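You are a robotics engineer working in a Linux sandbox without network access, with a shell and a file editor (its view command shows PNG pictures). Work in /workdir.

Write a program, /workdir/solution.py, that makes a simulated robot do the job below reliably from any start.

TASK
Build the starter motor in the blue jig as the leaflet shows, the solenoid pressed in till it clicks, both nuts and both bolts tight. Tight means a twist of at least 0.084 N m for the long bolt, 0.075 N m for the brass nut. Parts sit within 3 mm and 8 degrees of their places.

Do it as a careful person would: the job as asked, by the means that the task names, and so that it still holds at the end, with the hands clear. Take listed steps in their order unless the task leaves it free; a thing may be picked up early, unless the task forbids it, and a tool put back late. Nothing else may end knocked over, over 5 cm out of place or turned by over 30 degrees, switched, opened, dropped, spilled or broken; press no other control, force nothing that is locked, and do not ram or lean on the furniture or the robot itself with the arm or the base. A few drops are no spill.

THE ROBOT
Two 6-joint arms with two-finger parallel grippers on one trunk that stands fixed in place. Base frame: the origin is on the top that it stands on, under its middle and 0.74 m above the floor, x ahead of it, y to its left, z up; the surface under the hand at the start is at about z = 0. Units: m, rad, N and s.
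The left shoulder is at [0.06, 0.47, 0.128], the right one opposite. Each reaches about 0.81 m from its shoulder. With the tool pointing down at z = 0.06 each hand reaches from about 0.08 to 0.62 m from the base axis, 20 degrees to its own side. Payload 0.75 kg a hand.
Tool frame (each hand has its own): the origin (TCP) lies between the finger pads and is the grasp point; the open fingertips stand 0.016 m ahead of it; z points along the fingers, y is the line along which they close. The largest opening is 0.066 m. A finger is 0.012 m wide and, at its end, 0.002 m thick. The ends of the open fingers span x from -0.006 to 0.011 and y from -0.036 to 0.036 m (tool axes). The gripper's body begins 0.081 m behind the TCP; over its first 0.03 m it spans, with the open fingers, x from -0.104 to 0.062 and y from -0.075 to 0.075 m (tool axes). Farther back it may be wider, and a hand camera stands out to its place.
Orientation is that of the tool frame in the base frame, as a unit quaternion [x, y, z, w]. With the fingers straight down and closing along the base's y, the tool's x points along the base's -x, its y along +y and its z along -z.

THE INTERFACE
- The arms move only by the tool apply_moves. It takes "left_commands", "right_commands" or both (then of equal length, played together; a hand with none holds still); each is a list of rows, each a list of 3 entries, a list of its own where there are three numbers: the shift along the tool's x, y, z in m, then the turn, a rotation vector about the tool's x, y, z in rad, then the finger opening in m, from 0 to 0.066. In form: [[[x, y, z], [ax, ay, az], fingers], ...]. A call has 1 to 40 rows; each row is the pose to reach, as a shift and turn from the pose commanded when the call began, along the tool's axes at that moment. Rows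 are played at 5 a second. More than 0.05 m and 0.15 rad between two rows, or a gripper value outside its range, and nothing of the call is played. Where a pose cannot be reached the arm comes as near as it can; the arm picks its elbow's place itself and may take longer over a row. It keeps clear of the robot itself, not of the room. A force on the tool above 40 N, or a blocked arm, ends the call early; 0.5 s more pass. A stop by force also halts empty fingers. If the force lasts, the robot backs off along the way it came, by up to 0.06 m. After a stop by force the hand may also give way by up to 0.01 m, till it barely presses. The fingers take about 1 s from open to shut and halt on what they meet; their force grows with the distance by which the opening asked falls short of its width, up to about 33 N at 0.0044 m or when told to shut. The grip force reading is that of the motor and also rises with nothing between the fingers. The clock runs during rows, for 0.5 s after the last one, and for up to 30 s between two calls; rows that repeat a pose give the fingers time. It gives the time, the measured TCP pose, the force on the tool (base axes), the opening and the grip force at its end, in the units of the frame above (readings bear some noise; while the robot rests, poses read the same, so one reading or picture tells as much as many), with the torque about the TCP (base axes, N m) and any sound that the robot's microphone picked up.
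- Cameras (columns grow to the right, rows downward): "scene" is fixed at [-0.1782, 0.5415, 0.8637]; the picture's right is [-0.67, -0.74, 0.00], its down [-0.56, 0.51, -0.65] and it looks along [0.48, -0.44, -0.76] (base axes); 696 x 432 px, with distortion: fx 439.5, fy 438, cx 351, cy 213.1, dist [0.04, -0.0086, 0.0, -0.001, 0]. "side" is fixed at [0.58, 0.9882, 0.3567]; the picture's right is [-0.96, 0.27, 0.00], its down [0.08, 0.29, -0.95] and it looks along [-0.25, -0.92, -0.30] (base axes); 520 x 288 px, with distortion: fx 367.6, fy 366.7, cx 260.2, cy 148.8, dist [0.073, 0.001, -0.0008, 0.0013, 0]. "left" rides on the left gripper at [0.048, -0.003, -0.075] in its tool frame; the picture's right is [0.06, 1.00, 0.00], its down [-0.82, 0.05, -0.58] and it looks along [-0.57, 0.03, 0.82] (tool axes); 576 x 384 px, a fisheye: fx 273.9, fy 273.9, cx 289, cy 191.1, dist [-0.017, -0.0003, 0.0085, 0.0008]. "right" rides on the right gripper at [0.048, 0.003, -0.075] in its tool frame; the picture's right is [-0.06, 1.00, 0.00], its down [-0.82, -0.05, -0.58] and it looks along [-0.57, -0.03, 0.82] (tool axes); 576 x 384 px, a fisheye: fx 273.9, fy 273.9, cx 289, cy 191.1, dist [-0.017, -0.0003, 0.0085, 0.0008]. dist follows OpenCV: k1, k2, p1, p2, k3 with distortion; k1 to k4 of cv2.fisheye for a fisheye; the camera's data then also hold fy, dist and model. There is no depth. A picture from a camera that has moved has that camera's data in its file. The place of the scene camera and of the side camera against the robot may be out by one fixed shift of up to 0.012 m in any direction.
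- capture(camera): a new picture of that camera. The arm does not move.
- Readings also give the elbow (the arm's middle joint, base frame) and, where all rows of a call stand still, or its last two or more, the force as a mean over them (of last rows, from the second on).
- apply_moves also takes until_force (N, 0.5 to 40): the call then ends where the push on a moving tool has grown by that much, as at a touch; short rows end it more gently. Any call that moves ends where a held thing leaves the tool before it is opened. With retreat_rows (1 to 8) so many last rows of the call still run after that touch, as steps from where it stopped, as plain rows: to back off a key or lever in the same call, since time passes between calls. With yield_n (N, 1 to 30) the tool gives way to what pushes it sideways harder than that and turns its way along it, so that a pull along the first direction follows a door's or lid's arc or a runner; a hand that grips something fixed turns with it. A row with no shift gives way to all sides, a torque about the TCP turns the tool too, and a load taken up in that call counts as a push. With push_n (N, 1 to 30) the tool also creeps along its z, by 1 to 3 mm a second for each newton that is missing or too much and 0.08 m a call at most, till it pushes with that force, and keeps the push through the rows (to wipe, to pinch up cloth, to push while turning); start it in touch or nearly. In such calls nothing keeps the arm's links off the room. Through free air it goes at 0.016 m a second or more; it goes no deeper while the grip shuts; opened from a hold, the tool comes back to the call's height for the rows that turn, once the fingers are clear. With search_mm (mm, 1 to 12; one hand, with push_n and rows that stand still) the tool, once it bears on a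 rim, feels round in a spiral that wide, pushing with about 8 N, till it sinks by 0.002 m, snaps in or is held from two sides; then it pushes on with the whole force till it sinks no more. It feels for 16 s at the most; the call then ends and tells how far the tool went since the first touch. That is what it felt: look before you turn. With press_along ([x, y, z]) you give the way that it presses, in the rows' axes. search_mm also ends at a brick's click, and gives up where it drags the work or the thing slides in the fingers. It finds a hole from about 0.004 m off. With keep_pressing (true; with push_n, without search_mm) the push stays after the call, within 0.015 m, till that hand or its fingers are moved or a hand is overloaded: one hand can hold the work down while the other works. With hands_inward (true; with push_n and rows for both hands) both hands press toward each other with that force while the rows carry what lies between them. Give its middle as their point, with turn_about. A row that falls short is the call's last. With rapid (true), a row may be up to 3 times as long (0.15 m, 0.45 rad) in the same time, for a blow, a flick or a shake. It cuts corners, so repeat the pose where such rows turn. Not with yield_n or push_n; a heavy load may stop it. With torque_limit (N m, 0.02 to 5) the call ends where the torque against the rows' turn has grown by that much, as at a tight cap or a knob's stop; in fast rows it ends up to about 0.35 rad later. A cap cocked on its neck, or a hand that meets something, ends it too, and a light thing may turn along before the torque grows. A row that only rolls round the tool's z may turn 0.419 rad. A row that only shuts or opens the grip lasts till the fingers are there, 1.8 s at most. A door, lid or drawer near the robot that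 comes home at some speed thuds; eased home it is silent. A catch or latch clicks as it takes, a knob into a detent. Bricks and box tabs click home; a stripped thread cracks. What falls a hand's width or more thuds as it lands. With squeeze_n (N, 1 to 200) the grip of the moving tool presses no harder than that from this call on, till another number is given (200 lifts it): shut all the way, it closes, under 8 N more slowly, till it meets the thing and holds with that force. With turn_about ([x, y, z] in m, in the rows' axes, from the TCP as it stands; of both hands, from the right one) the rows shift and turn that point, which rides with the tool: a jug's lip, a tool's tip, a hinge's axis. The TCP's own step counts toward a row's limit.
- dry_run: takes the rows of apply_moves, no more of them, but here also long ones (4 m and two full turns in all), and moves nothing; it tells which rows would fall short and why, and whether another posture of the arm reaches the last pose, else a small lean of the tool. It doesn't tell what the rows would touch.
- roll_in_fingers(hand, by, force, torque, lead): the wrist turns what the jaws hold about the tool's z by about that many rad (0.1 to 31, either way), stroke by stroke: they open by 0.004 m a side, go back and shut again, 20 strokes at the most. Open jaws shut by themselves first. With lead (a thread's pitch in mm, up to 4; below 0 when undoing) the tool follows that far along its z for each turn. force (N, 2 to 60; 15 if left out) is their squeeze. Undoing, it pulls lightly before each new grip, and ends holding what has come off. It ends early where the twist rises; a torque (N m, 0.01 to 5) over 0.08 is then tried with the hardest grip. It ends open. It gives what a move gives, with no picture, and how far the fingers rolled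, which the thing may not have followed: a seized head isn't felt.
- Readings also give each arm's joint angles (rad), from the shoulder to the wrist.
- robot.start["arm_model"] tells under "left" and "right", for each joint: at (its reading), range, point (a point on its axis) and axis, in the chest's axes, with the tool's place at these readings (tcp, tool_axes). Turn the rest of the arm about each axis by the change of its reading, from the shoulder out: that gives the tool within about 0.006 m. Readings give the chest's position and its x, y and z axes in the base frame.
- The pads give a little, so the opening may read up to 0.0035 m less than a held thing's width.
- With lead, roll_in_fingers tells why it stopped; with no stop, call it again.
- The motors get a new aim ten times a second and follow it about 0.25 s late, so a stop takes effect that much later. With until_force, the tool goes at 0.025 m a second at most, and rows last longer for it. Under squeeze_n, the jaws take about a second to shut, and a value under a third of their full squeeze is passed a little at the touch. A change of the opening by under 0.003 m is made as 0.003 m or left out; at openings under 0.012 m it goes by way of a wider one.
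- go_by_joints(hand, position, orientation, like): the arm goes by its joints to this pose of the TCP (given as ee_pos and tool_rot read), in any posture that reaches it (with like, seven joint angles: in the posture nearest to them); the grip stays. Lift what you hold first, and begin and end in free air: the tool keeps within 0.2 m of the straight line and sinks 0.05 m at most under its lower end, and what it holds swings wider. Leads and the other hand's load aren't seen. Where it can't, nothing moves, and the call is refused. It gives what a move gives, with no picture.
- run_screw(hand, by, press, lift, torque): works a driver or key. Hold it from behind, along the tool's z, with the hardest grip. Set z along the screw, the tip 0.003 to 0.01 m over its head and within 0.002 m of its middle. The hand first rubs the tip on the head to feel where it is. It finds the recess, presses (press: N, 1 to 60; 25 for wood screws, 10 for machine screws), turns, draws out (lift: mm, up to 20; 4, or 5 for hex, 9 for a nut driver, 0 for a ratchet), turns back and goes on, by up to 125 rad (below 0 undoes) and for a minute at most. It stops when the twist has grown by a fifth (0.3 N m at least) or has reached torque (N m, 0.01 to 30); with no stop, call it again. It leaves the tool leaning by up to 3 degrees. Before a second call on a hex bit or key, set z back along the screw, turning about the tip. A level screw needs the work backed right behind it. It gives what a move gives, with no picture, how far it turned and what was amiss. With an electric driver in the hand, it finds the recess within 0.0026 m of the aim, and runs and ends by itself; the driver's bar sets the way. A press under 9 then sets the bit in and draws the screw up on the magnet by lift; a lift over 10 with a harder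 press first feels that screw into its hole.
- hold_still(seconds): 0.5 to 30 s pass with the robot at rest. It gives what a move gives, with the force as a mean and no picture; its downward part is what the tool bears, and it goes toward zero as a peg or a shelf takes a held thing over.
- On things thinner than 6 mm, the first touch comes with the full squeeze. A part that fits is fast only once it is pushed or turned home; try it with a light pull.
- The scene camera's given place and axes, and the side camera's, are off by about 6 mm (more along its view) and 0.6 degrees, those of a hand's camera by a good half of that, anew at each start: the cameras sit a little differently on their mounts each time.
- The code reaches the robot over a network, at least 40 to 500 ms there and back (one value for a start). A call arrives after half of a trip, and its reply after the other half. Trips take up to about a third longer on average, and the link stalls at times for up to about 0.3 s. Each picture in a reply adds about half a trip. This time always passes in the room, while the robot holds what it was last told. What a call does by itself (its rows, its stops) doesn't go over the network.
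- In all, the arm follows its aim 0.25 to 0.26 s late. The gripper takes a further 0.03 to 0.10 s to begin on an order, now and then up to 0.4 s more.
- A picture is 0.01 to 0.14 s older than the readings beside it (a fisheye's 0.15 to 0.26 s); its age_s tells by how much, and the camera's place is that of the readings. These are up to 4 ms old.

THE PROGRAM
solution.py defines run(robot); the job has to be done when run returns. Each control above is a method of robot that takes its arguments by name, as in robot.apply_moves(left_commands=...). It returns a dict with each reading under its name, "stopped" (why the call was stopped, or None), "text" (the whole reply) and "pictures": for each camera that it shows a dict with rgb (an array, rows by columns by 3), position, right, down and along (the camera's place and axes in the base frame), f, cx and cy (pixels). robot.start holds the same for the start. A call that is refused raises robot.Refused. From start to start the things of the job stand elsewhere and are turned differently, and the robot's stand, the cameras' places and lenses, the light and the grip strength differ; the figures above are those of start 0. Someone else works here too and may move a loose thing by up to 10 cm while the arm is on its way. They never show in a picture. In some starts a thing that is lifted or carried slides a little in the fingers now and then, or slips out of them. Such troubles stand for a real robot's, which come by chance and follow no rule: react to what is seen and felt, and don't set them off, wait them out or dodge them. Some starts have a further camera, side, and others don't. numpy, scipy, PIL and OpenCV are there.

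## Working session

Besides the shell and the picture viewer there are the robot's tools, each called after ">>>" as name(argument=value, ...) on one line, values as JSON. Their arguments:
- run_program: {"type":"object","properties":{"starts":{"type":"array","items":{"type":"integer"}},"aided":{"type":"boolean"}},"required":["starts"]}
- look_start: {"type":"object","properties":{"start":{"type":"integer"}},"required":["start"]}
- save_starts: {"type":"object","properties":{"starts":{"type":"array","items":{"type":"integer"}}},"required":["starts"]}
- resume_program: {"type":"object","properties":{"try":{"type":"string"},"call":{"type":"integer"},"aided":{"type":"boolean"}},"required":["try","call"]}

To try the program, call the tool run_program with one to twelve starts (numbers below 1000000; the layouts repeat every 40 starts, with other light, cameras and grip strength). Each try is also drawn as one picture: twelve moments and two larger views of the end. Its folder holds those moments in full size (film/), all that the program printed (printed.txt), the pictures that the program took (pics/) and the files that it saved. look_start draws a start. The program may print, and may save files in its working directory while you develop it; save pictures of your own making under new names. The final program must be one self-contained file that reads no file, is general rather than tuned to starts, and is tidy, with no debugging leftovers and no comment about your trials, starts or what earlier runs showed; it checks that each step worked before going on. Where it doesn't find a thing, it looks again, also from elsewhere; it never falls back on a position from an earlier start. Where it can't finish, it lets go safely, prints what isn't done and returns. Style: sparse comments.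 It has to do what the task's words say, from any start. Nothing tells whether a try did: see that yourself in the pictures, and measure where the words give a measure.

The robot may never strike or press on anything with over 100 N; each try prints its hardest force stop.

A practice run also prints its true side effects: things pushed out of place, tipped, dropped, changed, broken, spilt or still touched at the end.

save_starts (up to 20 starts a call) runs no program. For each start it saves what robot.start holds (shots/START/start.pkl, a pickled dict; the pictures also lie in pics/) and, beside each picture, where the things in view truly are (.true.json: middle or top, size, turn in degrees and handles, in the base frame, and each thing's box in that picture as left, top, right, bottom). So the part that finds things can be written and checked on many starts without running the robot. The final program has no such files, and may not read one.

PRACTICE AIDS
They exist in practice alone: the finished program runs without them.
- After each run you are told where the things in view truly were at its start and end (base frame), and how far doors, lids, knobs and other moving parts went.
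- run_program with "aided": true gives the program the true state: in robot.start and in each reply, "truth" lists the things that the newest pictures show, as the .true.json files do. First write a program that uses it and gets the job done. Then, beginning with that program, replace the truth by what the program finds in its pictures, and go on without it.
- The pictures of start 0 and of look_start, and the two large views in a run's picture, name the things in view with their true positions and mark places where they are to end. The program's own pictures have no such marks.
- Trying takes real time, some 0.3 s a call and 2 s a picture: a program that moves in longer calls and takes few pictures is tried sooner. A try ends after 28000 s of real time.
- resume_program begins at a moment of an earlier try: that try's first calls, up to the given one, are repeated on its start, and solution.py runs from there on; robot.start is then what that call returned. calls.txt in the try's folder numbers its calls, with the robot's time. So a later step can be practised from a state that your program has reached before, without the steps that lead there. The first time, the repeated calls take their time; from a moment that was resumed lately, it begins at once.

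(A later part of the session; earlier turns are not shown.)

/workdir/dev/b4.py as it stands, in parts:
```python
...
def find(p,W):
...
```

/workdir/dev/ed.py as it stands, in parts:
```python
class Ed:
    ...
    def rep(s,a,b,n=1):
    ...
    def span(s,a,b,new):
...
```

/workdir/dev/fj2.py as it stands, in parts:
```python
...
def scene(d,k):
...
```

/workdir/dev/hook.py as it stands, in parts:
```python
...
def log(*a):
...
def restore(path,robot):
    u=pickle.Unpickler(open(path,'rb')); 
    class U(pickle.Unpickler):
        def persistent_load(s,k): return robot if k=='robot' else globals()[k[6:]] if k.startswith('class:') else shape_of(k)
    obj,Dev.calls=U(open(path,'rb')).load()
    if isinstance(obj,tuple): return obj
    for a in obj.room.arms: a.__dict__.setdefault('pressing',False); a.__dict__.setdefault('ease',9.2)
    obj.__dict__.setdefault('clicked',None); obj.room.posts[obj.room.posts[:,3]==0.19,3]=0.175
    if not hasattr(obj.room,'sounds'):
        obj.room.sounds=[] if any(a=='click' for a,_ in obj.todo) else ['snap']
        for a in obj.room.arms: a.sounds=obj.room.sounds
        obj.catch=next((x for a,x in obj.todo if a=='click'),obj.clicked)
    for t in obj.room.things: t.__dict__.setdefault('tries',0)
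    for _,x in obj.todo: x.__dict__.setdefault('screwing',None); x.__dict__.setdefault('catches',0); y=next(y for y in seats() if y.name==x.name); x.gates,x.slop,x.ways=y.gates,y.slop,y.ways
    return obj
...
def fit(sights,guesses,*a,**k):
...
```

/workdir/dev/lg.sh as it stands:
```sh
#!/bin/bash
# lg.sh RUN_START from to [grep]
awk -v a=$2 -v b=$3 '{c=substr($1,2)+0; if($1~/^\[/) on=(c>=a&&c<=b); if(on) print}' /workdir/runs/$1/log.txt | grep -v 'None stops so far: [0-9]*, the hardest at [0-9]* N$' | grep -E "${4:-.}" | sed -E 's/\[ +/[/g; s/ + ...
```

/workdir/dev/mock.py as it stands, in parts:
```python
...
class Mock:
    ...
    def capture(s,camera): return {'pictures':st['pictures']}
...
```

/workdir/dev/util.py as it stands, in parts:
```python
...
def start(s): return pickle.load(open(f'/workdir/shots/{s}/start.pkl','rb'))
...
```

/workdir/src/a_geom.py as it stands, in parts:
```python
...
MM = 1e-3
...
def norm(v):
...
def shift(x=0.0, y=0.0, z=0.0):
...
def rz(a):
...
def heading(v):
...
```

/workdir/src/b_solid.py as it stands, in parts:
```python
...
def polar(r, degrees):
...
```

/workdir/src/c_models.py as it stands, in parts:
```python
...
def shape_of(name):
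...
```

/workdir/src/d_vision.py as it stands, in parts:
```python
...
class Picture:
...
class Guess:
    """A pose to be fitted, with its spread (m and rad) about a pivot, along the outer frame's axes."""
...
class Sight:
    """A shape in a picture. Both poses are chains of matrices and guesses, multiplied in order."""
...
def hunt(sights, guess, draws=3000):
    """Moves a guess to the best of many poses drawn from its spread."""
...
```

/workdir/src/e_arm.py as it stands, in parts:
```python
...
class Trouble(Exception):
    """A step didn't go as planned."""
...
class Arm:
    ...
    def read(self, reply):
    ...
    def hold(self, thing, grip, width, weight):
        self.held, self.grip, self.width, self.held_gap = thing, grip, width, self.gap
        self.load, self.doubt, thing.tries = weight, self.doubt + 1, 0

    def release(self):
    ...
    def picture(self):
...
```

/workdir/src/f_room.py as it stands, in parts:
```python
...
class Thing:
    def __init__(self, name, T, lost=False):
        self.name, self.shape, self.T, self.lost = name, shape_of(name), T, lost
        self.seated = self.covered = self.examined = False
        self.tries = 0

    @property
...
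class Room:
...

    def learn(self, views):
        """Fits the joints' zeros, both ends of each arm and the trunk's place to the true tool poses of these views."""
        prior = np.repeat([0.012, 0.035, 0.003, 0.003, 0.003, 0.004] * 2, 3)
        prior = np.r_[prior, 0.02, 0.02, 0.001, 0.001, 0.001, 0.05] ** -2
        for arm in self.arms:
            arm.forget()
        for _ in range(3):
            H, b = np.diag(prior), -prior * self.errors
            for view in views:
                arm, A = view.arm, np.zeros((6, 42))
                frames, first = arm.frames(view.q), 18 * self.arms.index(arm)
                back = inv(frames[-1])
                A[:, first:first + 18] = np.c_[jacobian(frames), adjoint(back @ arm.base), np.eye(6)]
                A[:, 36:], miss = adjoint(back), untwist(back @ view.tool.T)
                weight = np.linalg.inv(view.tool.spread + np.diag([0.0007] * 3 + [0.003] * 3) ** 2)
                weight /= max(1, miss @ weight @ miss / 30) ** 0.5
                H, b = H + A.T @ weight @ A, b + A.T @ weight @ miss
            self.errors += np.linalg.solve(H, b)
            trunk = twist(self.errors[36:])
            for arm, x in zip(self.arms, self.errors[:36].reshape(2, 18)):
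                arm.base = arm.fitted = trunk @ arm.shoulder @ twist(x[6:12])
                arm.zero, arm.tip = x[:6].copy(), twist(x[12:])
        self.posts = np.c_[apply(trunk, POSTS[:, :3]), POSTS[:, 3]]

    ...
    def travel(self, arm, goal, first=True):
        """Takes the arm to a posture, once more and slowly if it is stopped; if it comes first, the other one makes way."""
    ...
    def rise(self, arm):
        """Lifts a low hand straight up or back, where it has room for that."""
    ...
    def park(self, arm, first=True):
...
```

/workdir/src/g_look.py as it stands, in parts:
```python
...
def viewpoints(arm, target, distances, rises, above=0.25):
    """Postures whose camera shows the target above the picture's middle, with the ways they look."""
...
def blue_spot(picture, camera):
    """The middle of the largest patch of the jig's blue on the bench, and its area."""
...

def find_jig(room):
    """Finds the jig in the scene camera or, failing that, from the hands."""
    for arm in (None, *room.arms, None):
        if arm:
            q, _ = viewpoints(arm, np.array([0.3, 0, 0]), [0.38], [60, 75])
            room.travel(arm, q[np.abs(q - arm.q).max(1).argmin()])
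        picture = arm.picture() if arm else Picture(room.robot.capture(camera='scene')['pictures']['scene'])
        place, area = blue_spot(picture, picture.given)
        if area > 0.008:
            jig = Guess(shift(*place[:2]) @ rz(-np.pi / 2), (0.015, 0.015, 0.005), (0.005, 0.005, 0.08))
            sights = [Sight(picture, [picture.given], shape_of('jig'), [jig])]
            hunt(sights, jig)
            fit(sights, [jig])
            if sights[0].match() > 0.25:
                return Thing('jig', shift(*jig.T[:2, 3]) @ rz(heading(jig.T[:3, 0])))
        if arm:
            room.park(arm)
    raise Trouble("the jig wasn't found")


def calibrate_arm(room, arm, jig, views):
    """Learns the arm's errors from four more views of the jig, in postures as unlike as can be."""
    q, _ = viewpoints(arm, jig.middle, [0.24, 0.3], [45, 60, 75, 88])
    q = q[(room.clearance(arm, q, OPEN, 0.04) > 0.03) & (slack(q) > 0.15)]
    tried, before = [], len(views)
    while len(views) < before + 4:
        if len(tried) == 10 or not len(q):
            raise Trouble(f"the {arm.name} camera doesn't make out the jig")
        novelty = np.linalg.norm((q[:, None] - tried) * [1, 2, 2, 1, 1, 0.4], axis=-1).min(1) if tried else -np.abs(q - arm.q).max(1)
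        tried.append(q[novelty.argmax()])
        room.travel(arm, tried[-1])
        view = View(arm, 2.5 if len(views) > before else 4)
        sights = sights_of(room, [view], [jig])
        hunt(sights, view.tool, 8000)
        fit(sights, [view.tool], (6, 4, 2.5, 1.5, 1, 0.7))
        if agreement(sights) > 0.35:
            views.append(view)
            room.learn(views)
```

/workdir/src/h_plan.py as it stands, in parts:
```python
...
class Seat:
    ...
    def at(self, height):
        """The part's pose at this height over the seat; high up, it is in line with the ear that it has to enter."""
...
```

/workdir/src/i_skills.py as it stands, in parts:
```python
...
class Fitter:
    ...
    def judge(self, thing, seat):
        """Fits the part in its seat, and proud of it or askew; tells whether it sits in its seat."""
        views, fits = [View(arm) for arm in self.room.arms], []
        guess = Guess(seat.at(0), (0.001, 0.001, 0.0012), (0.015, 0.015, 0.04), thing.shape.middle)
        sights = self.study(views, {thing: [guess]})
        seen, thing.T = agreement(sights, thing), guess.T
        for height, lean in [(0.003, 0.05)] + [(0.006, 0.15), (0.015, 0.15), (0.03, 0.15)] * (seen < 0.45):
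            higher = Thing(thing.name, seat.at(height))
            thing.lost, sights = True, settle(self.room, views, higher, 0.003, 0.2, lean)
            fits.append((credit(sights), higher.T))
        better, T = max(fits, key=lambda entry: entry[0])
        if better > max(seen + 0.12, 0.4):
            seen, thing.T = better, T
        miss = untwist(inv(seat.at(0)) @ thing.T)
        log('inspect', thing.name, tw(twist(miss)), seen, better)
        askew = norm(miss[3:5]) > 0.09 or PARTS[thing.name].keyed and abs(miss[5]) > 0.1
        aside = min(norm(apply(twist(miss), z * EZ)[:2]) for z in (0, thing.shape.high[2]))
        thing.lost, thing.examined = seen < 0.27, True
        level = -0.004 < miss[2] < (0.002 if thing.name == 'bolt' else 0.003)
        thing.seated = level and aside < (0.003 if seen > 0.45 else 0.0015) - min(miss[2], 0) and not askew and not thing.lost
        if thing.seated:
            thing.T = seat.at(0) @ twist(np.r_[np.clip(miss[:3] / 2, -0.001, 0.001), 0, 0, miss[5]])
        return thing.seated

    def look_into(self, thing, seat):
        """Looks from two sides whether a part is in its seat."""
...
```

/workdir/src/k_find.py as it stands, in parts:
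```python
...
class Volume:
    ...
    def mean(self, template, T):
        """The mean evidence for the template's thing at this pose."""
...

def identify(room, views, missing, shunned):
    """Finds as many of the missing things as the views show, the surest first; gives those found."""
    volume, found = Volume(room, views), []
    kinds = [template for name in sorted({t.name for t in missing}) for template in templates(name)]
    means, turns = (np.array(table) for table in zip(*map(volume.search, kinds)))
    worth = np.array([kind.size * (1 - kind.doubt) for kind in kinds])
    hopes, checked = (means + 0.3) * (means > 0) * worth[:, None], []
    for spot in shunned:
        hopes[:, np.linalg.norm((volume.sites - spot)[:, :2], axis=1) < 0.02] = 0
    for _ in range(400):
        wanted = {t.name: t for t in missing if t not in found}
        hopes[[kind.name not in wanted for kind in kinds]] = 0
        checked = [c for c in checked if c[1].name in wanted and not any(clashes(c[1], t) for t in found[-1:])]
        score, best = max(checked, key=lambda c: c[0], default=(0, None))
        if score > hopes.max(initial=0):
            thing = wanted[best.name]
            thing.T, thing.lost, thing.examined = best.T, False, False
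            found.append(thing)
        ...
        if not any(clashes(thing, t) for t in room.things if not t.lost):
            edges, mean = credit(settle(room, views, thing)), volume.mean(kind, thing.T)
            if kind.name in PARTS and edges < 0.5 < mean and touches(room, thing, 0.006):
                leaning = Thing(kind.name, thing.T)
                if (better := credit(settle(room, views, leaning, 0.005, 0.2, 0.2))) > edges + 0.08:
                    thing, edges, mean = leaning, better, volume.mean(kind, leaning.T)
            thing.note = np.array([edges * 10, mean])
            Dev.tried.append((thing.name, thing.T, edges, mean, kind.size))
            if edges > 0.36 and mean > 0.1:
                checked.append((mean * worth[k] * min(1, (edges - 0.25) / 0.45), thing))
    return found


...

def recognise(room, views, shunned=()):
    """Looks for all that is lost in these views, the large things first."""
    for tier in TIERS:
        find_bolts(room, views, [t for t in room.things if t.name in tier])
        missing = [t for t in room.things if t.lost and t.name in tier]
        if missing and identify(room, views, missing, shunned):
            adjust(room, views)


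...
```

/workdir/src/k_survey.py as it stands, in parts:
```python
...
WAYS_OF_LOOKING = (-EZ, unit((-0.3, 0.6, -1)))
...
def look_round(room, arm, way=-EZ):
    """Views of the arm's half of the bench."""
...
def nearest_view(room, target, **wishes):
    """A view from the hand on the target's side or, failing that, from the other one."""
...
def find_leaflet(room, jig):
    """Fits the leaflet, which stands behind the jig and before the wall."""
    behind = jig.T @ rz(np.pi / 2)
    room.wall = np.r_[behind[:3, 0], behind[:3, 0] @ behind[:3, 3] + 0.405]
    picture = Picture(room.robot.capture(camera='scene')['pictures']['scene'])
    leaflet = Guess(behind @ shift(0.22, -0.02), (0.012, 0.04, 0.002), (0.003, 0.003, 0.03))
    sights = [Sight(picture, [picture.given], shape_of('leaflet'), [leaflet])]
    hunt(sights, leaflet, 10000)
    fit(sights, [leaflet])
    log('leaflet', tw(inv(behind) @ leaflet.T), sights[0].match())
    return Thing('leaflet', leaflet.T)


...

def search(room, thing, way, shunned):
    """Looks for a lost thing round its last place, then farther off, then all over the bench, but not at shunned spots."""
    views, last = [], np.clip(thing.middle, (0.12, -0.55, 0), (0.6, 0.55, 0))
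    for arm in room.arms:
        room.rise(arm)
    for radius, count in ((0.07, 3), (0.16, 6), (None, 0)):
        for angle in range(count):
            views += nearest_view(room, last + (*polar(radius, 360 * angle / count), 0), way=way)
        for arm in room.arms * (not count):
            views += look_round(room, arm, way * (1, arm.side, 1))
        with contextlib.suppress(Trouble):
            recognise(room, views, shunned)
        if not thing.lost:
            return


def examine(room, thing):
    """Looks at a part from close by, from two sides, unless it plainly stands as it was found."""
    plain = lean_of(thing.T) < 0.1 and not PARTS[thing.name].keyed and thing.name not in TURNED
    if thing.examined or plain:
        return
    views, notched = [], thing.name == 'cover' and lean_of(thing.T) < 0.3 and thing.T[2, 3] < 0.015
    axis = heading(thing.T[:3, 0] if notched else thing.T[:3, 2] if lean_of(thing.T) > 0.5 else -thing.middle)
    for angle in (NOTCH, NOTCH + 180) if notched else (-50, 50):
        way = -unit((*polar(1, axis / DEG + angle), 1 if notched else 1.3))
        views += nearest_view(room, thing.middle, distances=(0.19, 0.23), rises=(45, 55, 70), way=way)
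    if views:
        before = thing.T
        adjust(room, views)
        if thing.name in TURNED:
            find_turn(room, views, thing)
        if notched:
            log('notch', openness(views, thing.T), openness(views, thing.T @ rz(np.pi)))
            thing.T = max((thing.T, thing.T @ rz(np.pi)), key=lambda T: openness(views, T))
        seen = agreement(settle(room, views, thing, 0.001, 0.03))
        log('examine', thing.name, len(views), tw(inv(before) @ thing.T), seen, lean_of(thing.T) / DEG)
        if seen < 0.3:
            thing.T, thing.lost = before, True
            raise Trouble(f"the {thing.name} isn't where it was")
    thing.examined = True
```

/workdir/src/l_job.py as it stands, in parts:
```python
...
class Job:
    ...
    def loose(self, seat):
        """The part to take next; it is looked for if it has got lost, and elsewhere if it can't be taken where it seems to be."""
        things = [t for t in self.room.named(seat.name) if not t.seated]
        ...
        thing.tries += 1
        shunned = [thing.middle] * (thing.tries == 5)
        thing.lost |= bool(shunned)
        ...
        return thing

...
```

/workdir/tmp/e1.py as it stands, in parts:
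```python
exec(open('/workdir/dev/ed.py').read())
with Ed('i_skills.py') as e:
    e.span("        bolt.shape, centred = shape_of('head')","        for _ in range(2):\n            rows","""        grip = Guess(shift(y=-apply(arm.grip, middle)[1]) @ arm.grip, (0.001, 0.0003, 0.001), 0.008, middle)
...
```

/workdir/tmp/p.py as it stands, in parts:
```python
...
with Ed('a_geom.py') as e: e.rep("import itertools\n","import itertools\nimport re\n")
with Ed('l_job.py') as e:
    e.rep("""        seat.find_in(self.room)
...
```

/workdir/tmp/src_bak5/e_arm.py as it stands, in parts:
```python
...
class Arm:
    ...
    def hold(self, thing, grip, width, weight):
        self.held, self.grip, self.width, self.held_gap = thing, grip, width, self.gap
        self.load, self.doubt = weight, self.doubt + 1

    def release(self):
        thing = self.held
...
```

```bash
cd /workdir; cat > /tmp/e.py <<'EOF'
exec(open('/workdir/dev/ed.py').read())
with Ed('i_skills.py') as e:
    e.rep("""        level = -0.004 < miss[2] < (0.002 if thing.name == 'bolt' else 0.003)
        thing.seated = level and aside < (0.003 if seen > 0.45 else 0.0015) - min(miss[2], 0) and not askew and not thing.lost
""","""        level = -0.004 < miss[2] < (0.002 if thing.name == 'bolt' else 0.003)
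        centred = aside < (0.0015 if thing.shape.rough and seen < 0.45 else 0.003) - min(miss[2], 0)
        thing.seated = level and centred and not askew and not thing.lost
""")
with Ed('g_look.py') as e:
    e.span("def find_jig(room):","def calibrate_arm",'''def fit_jig(picture):
    """The jig as the picture shows it, with the share of its edges that agree."""
    place, area = blue_spot(picture, picture.given)
    if area < 0.008:
        return 0, None
    jig = Guess(shift(*place[:2]) @ rz(-np.pi / 2), (0.025, 0.025, 0.005), (0.005, 0.005, 0.08))
    sights = [Sight(picture, [picture.given], shape_of('jig'), [jig])]
    hunt(sights, jig, 12000)
    fit(sights, [jig])
    log('jig', sights[0].match(), jig.T[:3, 3] / MM)
    return sights[0].match(), Thing('jig', shift(*jig.T[:2, 3]) @ rz(heading(jig.T[:3, 0])))


def find_jig(room):
    """Finds the jig in the scene camera or, where that leaves doubt, from the hands."""
    finds = [fit_jig(room.scene()), fit_jig(Picture(room.robot.start['pictures']['scene']))]
    for arm in room.arms:
        if max(match for match, _ in finds) < 0.4:
            q, _ = viewpoints(arm, np.array([0.3, 0, 0]), [0.38], [60, 75])
            room.travel(arm, q[np.abs(q - arm.q).max(1).argmin()])
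            finds.append(fit_jig(arm.picture()))
            room.park(arm)
    match, jig = max(finds, key=lambda find: find[0])
    if match < 0.25:
        raise Trouble("the jig wasn't found")
    return jig


''')
with Ed('f_room.py') as e:
    e.rep("""    def learn(self, views):""","""    def scene(self):
        return Picture(self.robot.capture(camera='scene')['pictures']['scene'])

    def learn(self, views):""")
    e.rep("""        self.tries = 0
""","""        self.tries, self.misses = 0, []
""")
with Ed('e_arm.py') as e:
    e.rep("""        self.load, self.doubt, thing.tries = weight, self.doubt + 1, 0
""","""        self.load, self.doubt = weight, self.doubt + 1
        thing.tries, thing.misses = 0, []
""")
with Ed('k_survey.py') as e:
    e.rep("""    picture = Picture(room.robot.capture(camera='scene')['pictures']['scene'])
""","""    picture = room.scene()
""")
    e.span("def search(room","def examine",'''def search(room, thing, way, shunned):
    """Looks for a lost thing round its last place, then farther off, then all over the bench, but not at shunned spots."""
    views, last = [], np.clip(thing.middle, (0.12, -0.55, 0), (0.6, 0.55, 0))
    for arm in room.arms:
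        room.rise(arm)
    for radius, count in [(0.07, 3), (0.16, 6)] * (not shunned) + [(None, 0)]:
        for angle in range(count):
            views += nearest_view(room, last + (*polar(radius, 360 * angle / count), 0), way=way)
        for arm in room.arms * (not count):
            views += look_round(room, arm, way * (1, arm.side, 1))
        with contextlib.suppress(Trouble):
            recognise(room, views, shunned, wary=bool(count or shunned))
        if not thing.lost:
            return


''')
with Ed('k_find.py') as e:
    e.rep("def identify(room, views, missing, shunned):","def identify(room, views, missing, shunned, wary):")
    e.rep("axis=1) < 0.02] = 0\n    for _ in range(400)","axis=1) < 0.025] = 0\n    for _ in range(400)")
    e.rep("if edges > 0.36 and mean > 0.1:","if edges > (0.46 if wary else 0.36) and mean > (0.6 if wary else 0.1):")
    e.rep('''def recognise(room, views, shunned=()):
    """Looks for all that is lost in these views, the large things first."""''','''def recognise(room, views, shunned=(), wary=False):
    """Looks for all that is lost in these views, the large things first; if wary, takes only what is plain to see."""''')
    e.rep("identify(room, views, missing, shunned):\n            adjust","identify(room, views, missing, shunned, wary):\n            adjust")
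with Ed('l_job.py') as e:
    e.span("        shunned = [thing.middle]","        return thing\n\n    def carry","""        thing.lost |= thing.tries == 5
        thing.misses += [thing.middle] * bool(thing.lost)
        if thing.lost and norm((thing.middle - seat.at(0)[:3, 3])[:2]) < 0.04:
            self.fitter.look_into(thing, seat)
        for way, shunned in zip(WAYS_OF_LOOKING, (thing.misses * (thing.tries == 5 or len(thing.misses) > 1), [])):
            if thing.lost:
                search(self.room, thing, way, shunned)
""")
EOF
python3 /tmp/e.py; sed -i "s/for t in obj.room.things: t.__dict__.setdefault('tries',0)/for t in obj.room.things: t.__dict__.setdefault('tries',0); t.__dict__.setdefault('misses',[])/" dev/hook.py; sed -n '/def loose/,/def carry/p' src/l_job.py; sed -n '/def fit_jig/,/def calibrate_arm/p' src/g_look.py | tail -8; grep -h " found " runs/05[3-9]*/log.txt runs/06*/log.txt | python3 -c "
import sys,re,collections,numpy as np
R=collections.defaultdict(list)
for l in sys.stdin:
    m=re.search(r'found (\w+) [\d.]+ \[\s*([\d.]+)\s+([-\d.]+)',l)
    if m: R[m.group(1)].append((float(m.group(2)),float(m.group(3))))
for n,v in R.items():
    v=np.array(v); print(n,len(v),np.percentile(v[:,0],[0,5,25,50]),np.percentile(v[:,1],[0,5,25,50]), ((v[:,0]>4.6)&(v[:,1]>0.6)).mean())
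"
```

```text
    def loose(self, seat):
        """The part to take next; it is looked for if it has got lost, and elsewhere if it can't be taken where it seems to be."""
        things = [t for t in self.room.named(seat.name) if not t.seated]
        thing = min(things, key=lambda t: (not t.lost, norm(t.middle - seat.on.middle)))
        thing.tries += 1
        thing.lost |= thing.tries == 5
        thing.misses += [thing.middle] * bool(thing.lost)
        if thing.lost and norm((thing.middle - seat.at(0)[:3, 3])[:2]) < 0.04:
            self.fitter.look_into(thing, seat)
        for way, shunned in zip(WAYS_OF_LOOKING, (thing.misses * (thing.tries == 5 or len(thing.misses) > 1), [])):
            if thing.lost:
                search(self.room, thing, way, shunned)
        return thing

    def carry(self, thing, seat, failed):
            room.park(arm)
    match, jig = max(finds, key=lambda find: find[0])
    if match < 0.25:
        raise Trouble("the jig wasn't found")
    return jig


def calibrate_arm(room, arm, jig, views):
rack 35 [5.3  6.27 6.5  7.  ] [2.1  2.27 2.5  2.6 ] 1.0
nose 36 [4.5   5.975 6.2   6.4  ] [2.1   2.375 2.6   2.7  ] 0.9722222222222222
pad 35 [6.7  6.77 7.3  7.5 ] [2.2  2.48 2.7  2.7 ] 1.0
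stand 35 [6.2  6.5  6.75 7.1 ] [2.2 2.3 2.5 2.6] 1.0
cover 44 [3.8   3.815 5.575 6.2  ] [1.5   1.7   2.075 2.2  ] 0.8181818181818182
bearing 37 [5.7 6.1 6.4 6.5] [0.7  1.48 2.6  2.7 ] 1.0
barrel 35 [5.4  5.87 6.1  6.4 ] [1.3  1.37 1.6  1.8 ] 1.0
solenoid 35 [4.8  5.07 5.55 6.1 ] [1.4  1.54 1.85 1.9 ] 1.0
ring 36 [4.9   4.975 5.2   5.5  ] [2.   2.25 2.4  2.5 ] 1.0
brushes 37 [4.6 4.9 5.2 5.5] [1.4 1.5 1.6 1.6] 0.972972972972973
pinion 60 [4.1  4.5  5.75 6.25] [0.8   0.995 1.3   1.4  ] 0.8166666666666667
armature 37 [5.   5.56 5.7  6.1 ] [0.7 1.  1.3 1.4] 1.0
planet 149 [3.7  4.04 6.1  6.8 ] [0.1  0.14 0.9  1.1 ] 0.7919463087248322
plunger 46 [4.   4.25 5.2  5.7 ] [0.1   0.475 1.225 1.5  ] 0.8043478260869565
nut 87 [3.8  4.33 5.4  5.9 ] [0.3  0.53 1.   1.2 ] 0.8160919540229885
carrier 53 [3.9  4.24 4.8  6.5 ] [0.8 1.5 2.1 2.4] 0.8301886792452831
```

```bash
cd /workdir; W=200 dev/lg.sh 062_start192 285 345; grep -n "carrier" dev/models.tpl | head; sed -n '/def make_carrier/,/^def make_[a-z]*(/p' src/c_models.py
```

```text
[291 457s] held ring [-0. -0.1 0.3 0.5 -0.8 -0.2] 0.44 0.44 -0.00 
[291 457s] study l[-0.1 0.1 0. ] 0.58 r[-0. -0.1 0.1] 0.59 motor [-0.1 0.1]
[291 457s] over ring [0.2 0.1 -0.3 -0.1 -0.4 0. ] 0.43 0.60 [('est-true', array([0.8, -0.1, 0.7]), 2, 0.9)]
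[291 457s] gate [0.5 -0.3 -3. ] [-0.6 -0.6 -0.2]
[294 462s] lower 8.65 [0.3 -0. -0.6] [6.4 -11.5 1.8] 58.90
[295 463s] lower 0.00 [0.4 -0.4 0.9] [6.5 -10.4 3.4] 58.90
[296 465s] pressed [0.4 -0.5 0.9] [4.7 -7. 2.6] 58.90
[296 465s] down [0.2 -0.6 0.9 -0.4 -0. 0.1]
[301 468s] study l[-0.1 0. 1.3] 0.65 r[-0. -0.4 0.2] 0.60 motor [-0.3 -0. ]
[301 468s] inspect ring [-0.1 -0.5 0. 0.4 0.3 -0. ] 0.50 0.51
[301 468s] TRUTH [('nose casting', [0.323, -0.044, 0.079], -90.0, 0), ('ring gear', [0.325, -0.03, 0.111], 7.0, 0)]
[301 468s] CHECKPOINT place carrier rss 375 301 real 449 wait 242 cpu 75
[305 477s] turn carrier [84 83 43 36 32 36 47 84]
[305 477s] examine carrier 2 [-2. 2.5 -0.3 -0.4 0.1 120.4] 0.74 0.35
[305 477s] plan left [np.int64(14), np.int64(7)] True -1.67 -0.40 [0. 20.]
[308 491s] locate carrier [-0.8 -0.1 -0.4] [-0.6 0.5 -0.2] tool [0.4 -0.2 -1.7 0.1 -0.2 0. ] 0.70
[310 493s] locate carrier [0.1 0.1 0.1] [0.3 -0.7 -1.1] tool [0. 0. 0.2 -0. 0.1 -0. ] 0.66
[313 497s] at grasp [-0.8 -0.4 -0.4 0.1 -0.1 -0. ] [1.6 0.1 -3.6]
[316 500s] gap 0.00 32.10 26.10 [1. 0.2 -1.2 -0.1 0. 0.2]
[318 503s] TROUBLE the fingers missed the carrier
[318 503s] plan left [np.int64(14), np.int64(14)] True -1.77 -0.40 [0. 20.]
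[321 517s] locate carrier [5.8 10.6 -0.2] [-0.2 0.3 1.4] tool [-2.7 0.1 -0. -0.1 -0.4 0. ] 0.12
[321 517s] TROUBLE the carrier isn't where it was
[329 528s] found carrier 12.04 [5.2 2.2] [433.5 298.9 15.3] 74.89
[333 535s] turn carrier [59 59 39 26 27 29 39 58]
[333 535s] examine carrier 2 [0.3 0.1 0.1 0.2 0.2 -4.9] 0.57 74.67
[333 535s] plan left [np.int64(12), np.int64(24)] False -2.04 -1.70 [0. 20.]
[336 562s] locate carrier [0.1 -0.3 -0.1] [-0.5 0.1 0.4] tool [0.2 0. -0.6 -0.2 0. -0. ] 0.52
[338 564s] locate carrier [-0.1 -0.1 -0.1] [-0.3 0.4 0.1] tool [-0. 0. -0.2 -0. -0. 0. ] 0.53
[341 568s] at grasp [-0.8 0. -0.4 0.2 -0.2 0.1] [2.4 0.2 -2.1]
[343 571s] reply apply_moves stopped in row 1 (left hand): the held thing left the tool; the commanded pose is now the measured one 
[344 572s] gap 42.80 43.80 30.70 [-1.7 0.7 -0.9 0.3 -0.5 -0.3]
65:def make_carrier():
def make_carrier():
    return Shape([
        tube(STEEL, 5.5, 0, 61), tube(STEEL, 21.9, 61, 64.7),
        *[Turned(STEEL, [(0, 64.7), (2.9, 64.7), (2.9, 75.3), (2.9 - 1.2, 75.3 + 1.3), (0, 75.3 + 1.3)], at)
          for at in PLANET_PINS]], 1.2, 0.6)


def make_planet():
```

```bash
cd /workdir; ls runs/062_start192/ov | awk -F_ '$1>=305 && $1<=322'; ls runs/062_start192/pics | awk -F_ '$1>=303 && $1<=322' | grep png; grep -n "PLANET_PINS =" src/*.py; cat dev/ov.py; grep -h "gap .* 32.10" runs/0[56]*/log.txt | wc -l; grep "gap .* 32.10" runs/0[56]*/log.txt
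```

```text
0305_45.jpg
0305_46.jpg
0308_47.jpg
0310_48.jpg
0321_49.jpg
304_left.png
307_left.png
315_left.png
319_left.png
320_right.png
src/c_models.py:6:PLANET_PINS = [polar(15.2, a) for a in (90, 210, 330)]
import sys,glob,cv2,numpy as np
# usage: ov.py run cols scale crop(x0,y0,x1,y1 or -) prefixes...
run,cols,sc,crop=sys.argv[1],int(sys.argv[2]),float(sys.argv[3]),sys.argv[4]
d=sorted(glob.glob(f'/workdir/runs/{run}*'))[0]; fs=sorted(glob.glob(d+'/ov/*.jpg'),key=lambda f:int(f.split('_')[-1].split('.')[0])); ims=[]
for p in sys.argv[5:]:
    c=[f for f in fs if int(f.split('/')[-1][:4])==int(p)]
    if not c: print('none',p); continue
    im=cv2.imread(c[-1])
    for k in range(0,im.shape[1],1152):
        x=im[:,k:k+1152]
        if crop!='-': a=list(map(int,crop.split(','))); x=x[a[1]:a[3],a[0]:a[2]]
        x=cv2.resize(x,None,fx=sc,fy=sc,interpolation=cv2.INTER_AREA if sc<1 else cv2.INTER_CUBIC); cv2.putText(x,p,(3,14),0,0.5,(0,255,255),1); ims.append(x)
h=max(i.shape[0] for i in ims); w=max(i.shape[1] for i in ims); out=np.zeros((-(-len(ims)//cols)*h,cols*w,3),np.uint8)
for k,i in enumerate(ims): out[k//cols*h:k//cols*h+i.shape[0],k%cols*w:k%cols*w+i.shape[1]]=i
cv2.imwrite('/workdir/tmp/o.png',out)
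72
runs/052_start40/log.txt:[233 421s] gap 42.70 32.10 31.20 [-2.4  0.5  4.2 -0.2  0.1 -0.3]
runs/052_start40/log.txt:[241 432s] gap 31.50 32.10 30.50 [ 1.9 -0.5 -2.7  0.1 -0.1  0. ]
runs/052_start40/log.txt:[359 597s] gap 17.20 18.00 32.10 [ 1.1 -0.6  0.4  0.1  0.1  0.3]
runs/052_start40/log.txt:[1440 2191s] gap 13.90 12.80 32.10 [ 0.8  0.2 -1.2  0.2 -0.2  0.1]
runs/052_start40/log.txt:[1941 2843s] gap 1.10 12.80 32.10 [-2.8  6.9  0.3 -0.4 -0.2 -0.2]
runs/052_start40/log.txt:[2344 3468s] gap 11.40 10.40 32.10 [ 0.7 -0.1  1.6 -0.   0.2  0.2]
runs/052_start40/log.txt:[2409 3572s] gap 10.10 10.40 32.10 [ 1.3 -0.3 -0.1  0.4  0.  -0.1]
runs/052_start42/log.txt:[151 247s] gap 25.70 25.80 32.10 [-0.6  0.4  0.6 -0.3  0.2 -0.2]
runs/052_start42/log.txt:[258 380s] gap 42.70 32.10 32.40 [1.5 0.1 1.2 0.1 0.  0.1]
runs/052_start42/log.txt:[263 386s] gap 31.40 32.10 31.00 [-1.1  0.2 -1.9 -0.2  0.1  0.1]
runs/052_start42/log.txt:[708 925s] gap 51.60 53.00 32.10 [0.4 0.4 1.3 0.  0.1 0. ]
runs/052_start45/log.txt:[225 361s] gap 31.40 32.10 31.10 [ 0.5 -0.   0.2 -0.   0.2  0. ]
runs/052_start47/log.txt:[257 421s] gap 31.50 32.10 25.10 [ 0.4  0.3  1.1 -0.1  0.2 -0.2]
runs/052_start50/log.txt:[192 345s] gap 25.10 25.80 32.10 [-0.3 -0.3  2.5  0.1 -0.1  0.3]
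runs/052_start50/log.txt:[303 501s] gap 0.00 32.10 24.60 [-0.5 -1.1  2.3  0.6  0.1  0.2]
runs/052_start50/log.txt:[356 596s] gap 0.00 32.10 25.90 [-0.7  0.1  0.3 -0.1 -0.2 -0. ]
runs/052_start50/log.txt:[369 622s] gap 3.40 32.10 32.60 [ 1.2 -0.7  0.9 -0.2  0.3 -0.1]
runs/052_start50/log.txt:[401 684s] gap 31.50 32.10 31.50 [-0.9  1.8  0.3 -0.1 -0.   0.2]
runs/052_start51/log.txt:[263 421s] gap 31.40 32.10 31.40 [-0.5 -0.8 -0.1  0.1 -0.2 -0.1]
runs/052_start54/log.txt:[239 406s] gap 31.50 32.10 29.90 [-0.3 -0.5 -1.8  0.1  0.1  0.3]
runs/052_start63/log.txt:[252 415s] gap 0.00 32.10 25.10 [  0.1  -0.4 -11.1   0.2  -0.2   0.2]
runs/052_start63/log.txt:[267 447s] gap 31.50 32.10 30.10 [-0.4 -0.2  0.7  0.   0.2 -0.3]
runs/053_start103/log.txt:[294 502s] gap 31.40 32.10 29.40 [-0.6 -0.1  0.5  0.2 -0.3  0.1]
runs/053_start120/log.txt:[236 399s] gap 0.00 32.10 21.50 [-1.4  1.   1.6 -0.1 -0.2 -0.2]
runs/053_start120/log.txt:[266 472s] gap 31.50 32.10 25.50 [-1.5 -0.2 -1.2  0.3 -0.1 -0.3]
runs/053_start120/log.txt:[297 538s] gap 31.50 32.10 25.90 [-0.4 -0.9 -0.6  0.1  0.  -0. ]
runs/053_start122/log.txt:[244 432s] gap 31.70 32.10 25.70 [ 0.7  0.4 -2.7 -0.1  0.1  0.1]
runs/053_start81/log.txt:[266 444s] gap 31.40 32.10 28.60 [ 0.6  0.4  0.9  0.   0.3 -0.2]
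runs/053_start84/log.txt:[226 391s] gap 31.40 32.10 31.00 [-0.4 -0.6 -0.5  0.  -0.1 -0. ]
runs/053_start86/log.txt:[240 400s] gap 31.50 32.10 30.50 [ 0.2 -0.9  0.1  0.1 -0.1 -0.1]
runs/053_start86/log.txt:[415 647s] gap 21.00 21.00 32.10 [-0.4 -1.3  0.3 -0.1 -0.2  0.6]
runs/053_start87/log.txt:[251 460s] gap 31.60 32.10 31.00 [-0.1  0.8 -1.9 -0.1  0.   0.2]
runs/053_start91/log.txt:[151 302s] gap 24.80 25.80 32.10 [-1.7 -1.1  1.8  0.2 -0.1  0.3]
runs/053_start91/log.txt:[255 458s] gap 31.50 32.10 31.30 [ 2.9 -0.2 -1.4  0.1  0.3 -0.1]
runs/056_start128/log.txt:[246 377s] gap 31.60 32.10 29.20 [-0.3  0.7  0.3 -0.2 -0.2  0.2]
runs/056_start129/log.txt:[467 869s] gap 31.50 32.10 32.00 [ 0.4 -0.7 -0.2  0.1  0.1  0.3]
runs/056_start132/log.txt:[220 408s] gap 31.70 32.10 27.00 [0.2 0.4 1.4 0.3 0.1 0.2]
runs/056_start144/log.txt:[312 509s] gap 31.70 32.10 30.80 [-0.8 -0.7  0.2 -0.2 -0.1  0.1]
runs/056_start144/log.txt:[442 682s] gap 17.30 18.00 32.10 [ 0.2  1.   0.5 -0.1 -0.2  0. ]
runs/056_start147/log.txt:[388 1042s] gap 31.70 32.10 27.90 [ 1.   0.1  2.7 -0.1  0.1  0.1]
runs/056_start148/log.txt:[265 445s] gap 31.60 32.10 30.50 [ 1.2 -0.3 -0.4  0.3 -0.   0.2]
runs/056_start157/log.txt:[417 666s] gap 31.50 32.10 31.20 [ 0.1 -0.9  0.9  0.  -0.   0. ]
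runs/056_start158/log.txt:[280 468s] gap 31.60 32.10 27.30 [-0.1  0.1  0.7 -0.1  0.3  0.1]
runs/057_start163/log.txt:[241 374s] gap 31.50 32.10 31.00 [ 0.7  1.5  0.4 -0.4  0.2 -0. ]
runs/057_start173/log.txt:[269 458s] gap 31.40 32.10 31.10 [ 0.4  0.2  1.1 -0.2  0.2 -0.5]
runs/057_start175/log.txt:[232 359s] gap 31.50 32.10 30.90 [-0.1 -0.1  0.2 -0.1  0.1 -0.2]
runs/057_start175/log.txt:[370 579s] gap 21.50 18.00 32.10 [-2.3 -3.   1.1  0.4  0.2  0.4]
runs/057_start176/log.txt:[284 428s] gap 31.50 32.10 23.30 [-0.3 -0.4  0.2 -0.  -0.  -0.1]
runs/057_start177/log.txt:[301 578s] gap 31.50 32.10 26.80 [ 0.2 -0.3  0.7 -0.   0.  -0. ]
runs/057_start178/log.txt:[266 393s] gap 31.40 32.10 29.00 [-0.4  0.1  1.2  0.2 -0.4 -0.1]
runs/057_start179/log.txt:[235 403s] gap 31.40 32.10 30.90 [ 0.3  0.2 -0.8 -0.  -0.2 -0.1]
runs/057_start180/log.txt:[263 455s] gap 4.80 32.10 33.40 [-0.1 -0.7 -0.8 -0.1 -0.1 -0. ]
runs/057_start180/log.txt:[275 480s] gap 0.00 32.10 25.50 [ 0.2  0.1  1.1 -0.1  0.1  0.2]
runs/057_start180/log.txt:[286 514s] gap 0.00 32.10 23.00 [ 0.2  0.5  0.5 -0.2  0.4 -0. ]
runs/057_start180/log.txt:[297 552s] gap 4.80 32.10 33.30 [ 0.4  0.2  0.8 -0.2 -0.   0.2]
runs/057_start180/log.txt:[395 698s] gap 31.40 32.10 31.30 [-0.1  0.2  0.7 -0.1  0.1  0.2]
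runs/057_start181/log.txt:[282 448s] gap 31.40 32.10 28.40 [-0.4  0.1  1.7  0.  -0.2  0.1]
runs/062_start182/log.txt:[233 407s] gap 31.50 32.10 31.80 [ 0.2  0.2  0.1 -0.1 -0.   0.1]
runs/062_start185/log.txt:[246 423s] gap 31.50 32.10 31.20 [ 0.9 -0.8  1.4  0.  -0.2 -0. ]
runs/062_start186/log.txt:[217 384s] gap 31.70 32.10 31.80 [-0.7 -0.8  0.7  0.1  0.1 -0.2]
runs/062_start186/log.txt:[410 661s] gap 43.90 44.40 32.10 [1.1 0.1 1.  0.  0.1 0.1]
runs/062_start189/log.txt:[151 260s] gap 25.00 25.80 32.10 [-0.7 -0.5 -0.3 -0.  -0.3  0. ]
runs/062_start189/log.txt:[239 376s] gap 31.50 32.10 31.00 [-0.3 -0.7  0.3  0.1  0.   0. ]
runs/062_start190/log.txt:[243 439s] gap 31.50 32.10 31.30 [ 0.3 -0.1  0.9  0.1 -0.1 -0.1]
runs/062_start190/log.txt:[597 956s] gap 52.40 53.00 32.10 [-0.5 -0.7 -0.8 -0.  -0.2  0.3]
runs/062_start191/log.txt:[270 377s] gap 31.40 32.10 27.10 [-0.8  1.1 -1.8 -0.1  0.  -0.2]
runs/062_start192/log.txt:[197 342s] gap 24.90 25.80 32.10 [-0.3  0.2 -0.   0.1  0.4  0.1]
runs/062_start192/log.txt:[316 500s] gap 0.00 32.10 26.10 [ 1.   0.2 -1.2 -0.1  0.   0.2]
runs/062_start192/log.txt:[368 612s] gap 31.50 32.10 31.10 [ 0.9  0.4  0.1  0.  -0.2  0.1]
runs/062_start192/log.txt:[823 1189s] gap 52.40 53.00 32.10 [-0.   0.1  1.2 -0.3  0.3  0. ]
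runs/062_start193/log.txt:[239 368s] gap 31.60 32.10 29.40 [ 0.3 -1.2 -1.4  0.2 -0.1  0.2]
runs/062_start194/log.txt:[280 440s] gap 31.60 32.10 23.70 [ 0.1 -1.2  1.5  0.2  0.1  0.3]
```

```bash
cd /workdir; python3 dev/ov.py 062_start192 2 0.8 200,100,950,700 305 308 310 321; cp tmp/o.png tmp/o1.png; python3 dev/ov.py 057_start180 3 0.7 250,150,900,700 $(grep "locate carrier" runs/057_start180/log.txt | head -8| sed 's/\[\([0-9]*\) .*/\1/' | tr '\n' ' '); W=170 dev/lg.sh 057_start180 245 300
```

```text
[245 421s] lower 6.13 [1.3 0.1 0.4] [-3.2 0. 0.8] 10.90
[246 422s] lower 0.00 [0.7 0.2 0.4] [1. 0.2 3.7] 10.90
[247 424s] pressed [2.1 -0.7 -1.7] [-4.2 0.6 8.7] 10.60
[251 428s] locate carrier [2.8 1.1 0.2] [0.7 0.3 5.7] tool [0.2 -1.6 1. 0.3 -0.2 0.2] 0.67
[251 428s] plan left [np.int64(22), np.int64(7)] True -1.90 -0.40 [0. 20.]
[255 447s] locate carrier [-2.5 -2.6 0.2] [-0.9 -0.6 10.4] tool [0.4 -0.5 1.1 0.1 -0.2 0.3] 0.39
[257 448s] locate carrier [-1.5 1. -0.2] [0.1 1.1 6.5] tool [0.3 -1. -0.6 0.3 0.1 -0. ] 0.35
[260 452s] at grasp [0.7 -0.6 0.3 -0. -0.1 0. ] [0. 0.7 -3.3]
[263 455s] gap 4.80 32.10 33.40 [-0.1 -0.7 -0.8 -0.1 -0.1 -0. ]
[265 458s] TROUBLE the fingers missed the carrier
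[265 458s] plan left [np.int64(22), np.int64(12)] True -2.41 -0.80 [0. 20.]
[268 473s] locate carrier [-1.5 1.8 0.1] [-0.5 -0.8 -15. ] tool [-0.1 0. -0.1 0.2 0.2 -0. ] 0.44
[270 475s] locate carrier [0.1 -0.1 0.1] [-0.2 2.4 -1.2] tool [0. 0. 0.3 -0.4 -0.1 -0.3] 0.46
[272 477s] at grasp [0.6 0.5 -0.5 -0. -0.2 -0.1] [0.8 -1. 1.7]
[275 480s] gap 0.00 32.10 25.50 [0.2 0.1 1.1 -0.1 0.1 0.2]
[277 484s] TROUBLE the fingers missed the carrier
[277 484s] plan left [np.int64(14), np.int64(19)] True -2.56 -0.60 [0. 12.]
[280 508s] locate carrier [2.6 2.2 -0. ] [0.1 0.4 -3.6] tool [-0.3 0.2 -0.6 -0. -0. -0.2] 0.40
[282 509s] locate carrier [0.2 -0. -0. ] [-0.1 0.1 -0.1] tool [-0.2 0. -0.1 0. -0. -0. ] 0.38
[283 511s] at grasp [0.5 0. -0.7 -0.2 0.2 -0.3] [-0.8 -1.7 1.5]
[286 514s] gap 0.00 32.10 23.00 [0.2 0.5 0.5 -0.2 0.4 -0. ]
[288 518s] TROUBLE the fingers missed the carrier
[288 518s] plan left [np.int64(14), np.int64(1)] True -2.85 -0.80 [0. 12.]
[291 546s] locate carrier [1.5 2.1 -0.1] [-0.2 0.3 -4.7] tool [0.2 0.3 -0.7 -0.2 0.1 -0.1] 0.41
[293 547s] locate carrier [0.1 -0.2 0.2] [0.1 0.7 -0.2] tool [0.1 -0.2 0.2 -0. -0. -0.1] 0.41
[294 549s] at grasp [-0.1 0.8 -0.2 -0.2 -0.1 -0.3] [0.5 -1.2 1.6]
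[297 552s] gap 4.80 32.10 33.30 [0.4 0.2 0.8 -0.2 -0. 0.2]
[299 555s] TROUBLE the fingers missed the carrier
```

View /workdir/tmp/o1.png

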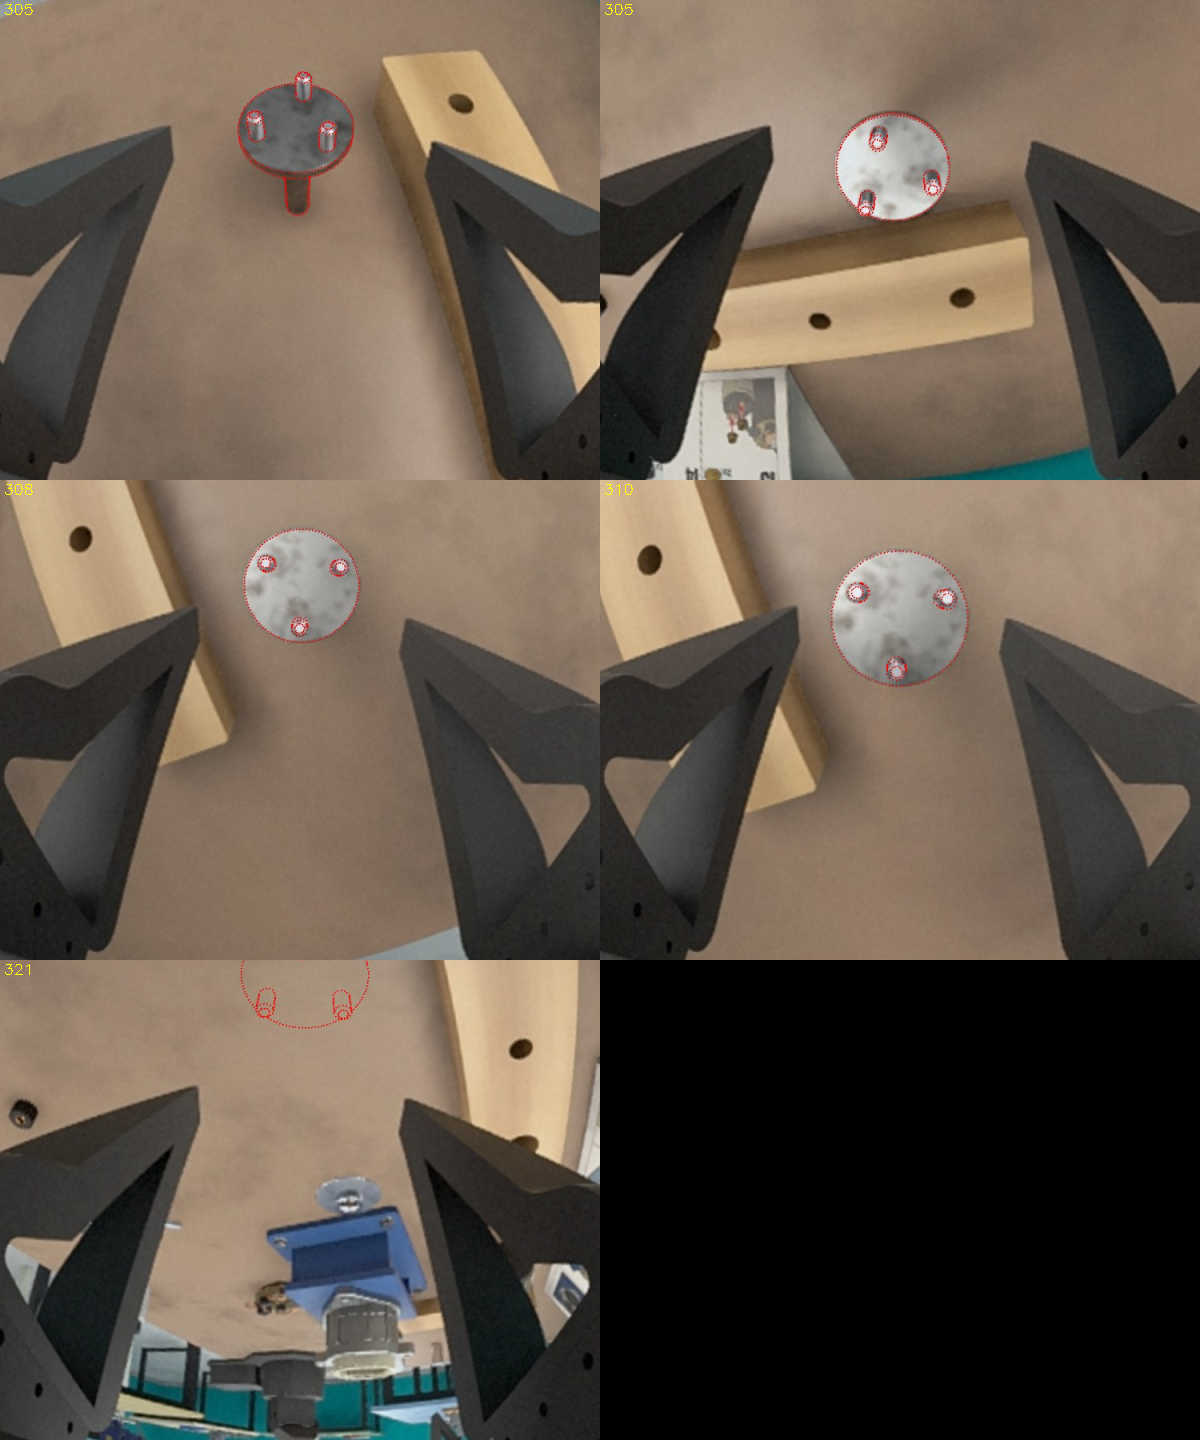

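```bash
cd /workdir; sed -n 305,322p runs/062_start192/calls.txt | cut -c1-220; for r in 052_start50:300:305 052_start50:350:358 052_start63:243:254 053_start120:226:238; do IFS=: read a b c <<< $r; W=150 dev/lg.sh $a $b $c; echo; done
```

```text
305 476.8 s capture
306 485.2 s apply_moves
307 491.3 s apply_moves
308 491.4 s capture
309 493.0 s apply_moves
310 493.1 s capture
311 495.0 s apply_moves
312 495.9 s apply_moves
313 496.7 s apply_moves
314 497.8 s apply_moves
315 498.6 s apply_moves
316 499.8 s apply_moves
317 501.3 s apply_moves
318 503.1 s apply_moves
319 510.8 s apply_moves
320 516.9 s apply_moves
321 517.0 s capture
322 519.4 s apply_moves
[300 497s] at grasp [0.3 0.1 0.6 0.2 0.2 0. ] [0.4 0. 3.1]
[303 501s] gap 0.00 32.10 24.60 [-0.5 -1.1 2.3 0.6 0.1 0.2]
[305 504s] TROUBLE the fingers missed the carrier
[305 504s] plan left [np.int64(6), np.int64(7)] True -1.81 -0.40 [0. 20.]

[351 589s] locate carrier [1. 1. -0.5] [1.5 -0.1 -0.2] tool [0.1 -0. -1.8 0. 0.1 -0.1] 0.33
[353 592s] at grasp [-0.3 -0.1 -0.1 -0.2 -0. -0.1] [0.3 0.4 0.5]
[356 596s] gap 0.00 32.10 25.90 [-0.7 0.1 0.3 -0.1 -0.2 -0. ]
[358 599s] TROUBLE the fingers missed the carrier
[358 599s] plan right [np.int64(6), np.int64(17)] True -2.10 -0.20 [0. 20.]

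[243 393s] turn carrier [35 35 25 12 12 13 21 33]
[243 393s] examine carrier 2 [-0. 0.6 -0.2 0. -0.1 2.1] 0.46 74.36
[243 393s] plan left [np.int64(22), np.int64(7)] True -2.76 -0.40 [0. 12.]
[246 408s] locate carrier [-0.5 -1.9 -0. ] [1.3 0.5 -1.1] tool [-0.1 0.2 -0.7 0. -0.5 0.2] 0.64
[248 410s] locate carrier [-0. -0.1 0.1] [0.3 0.7 0.5] tool [0.1 0.1 0. -0. -0. 0.1] 0.63
[249 412s] at grasp [0.6 -0. -12.3 0. -0.2 0.6] [0.6 1.5 3. ]
[252 415s] gap 0.00 32.10 25.10 [0.1 -0.4 -11.1 0.2 -0.2 0.2]
[254 418s] TROUBLE the fingers missed the carrier
[254 418s] plan left [np.int64(22), np.int64(13)] True -2.89 -0.60 [0. 20.]

[229 390s] locate carrier [-0.3 0.3 0.1] [0.1 0.1 0.3] tool [0.2 0.1 0.1 -0. 0. -0. ] 0.67
[233 395s] at grasp [-0.9 0.1 1.6 -0.1 -0.1 -0. ] [11.3 -0.1 0.6]
[236 399s] gap 0.00 32.10 21.50 [-1.4 1. 1.6 -0.1 -0.2 -0.2]
[238 402s] TROUBLE the fingers missed the carrier
[238 402s] plan left [np.int64(6), np.int64(13)] True -1.99 -0.60 [0. 20.]
```

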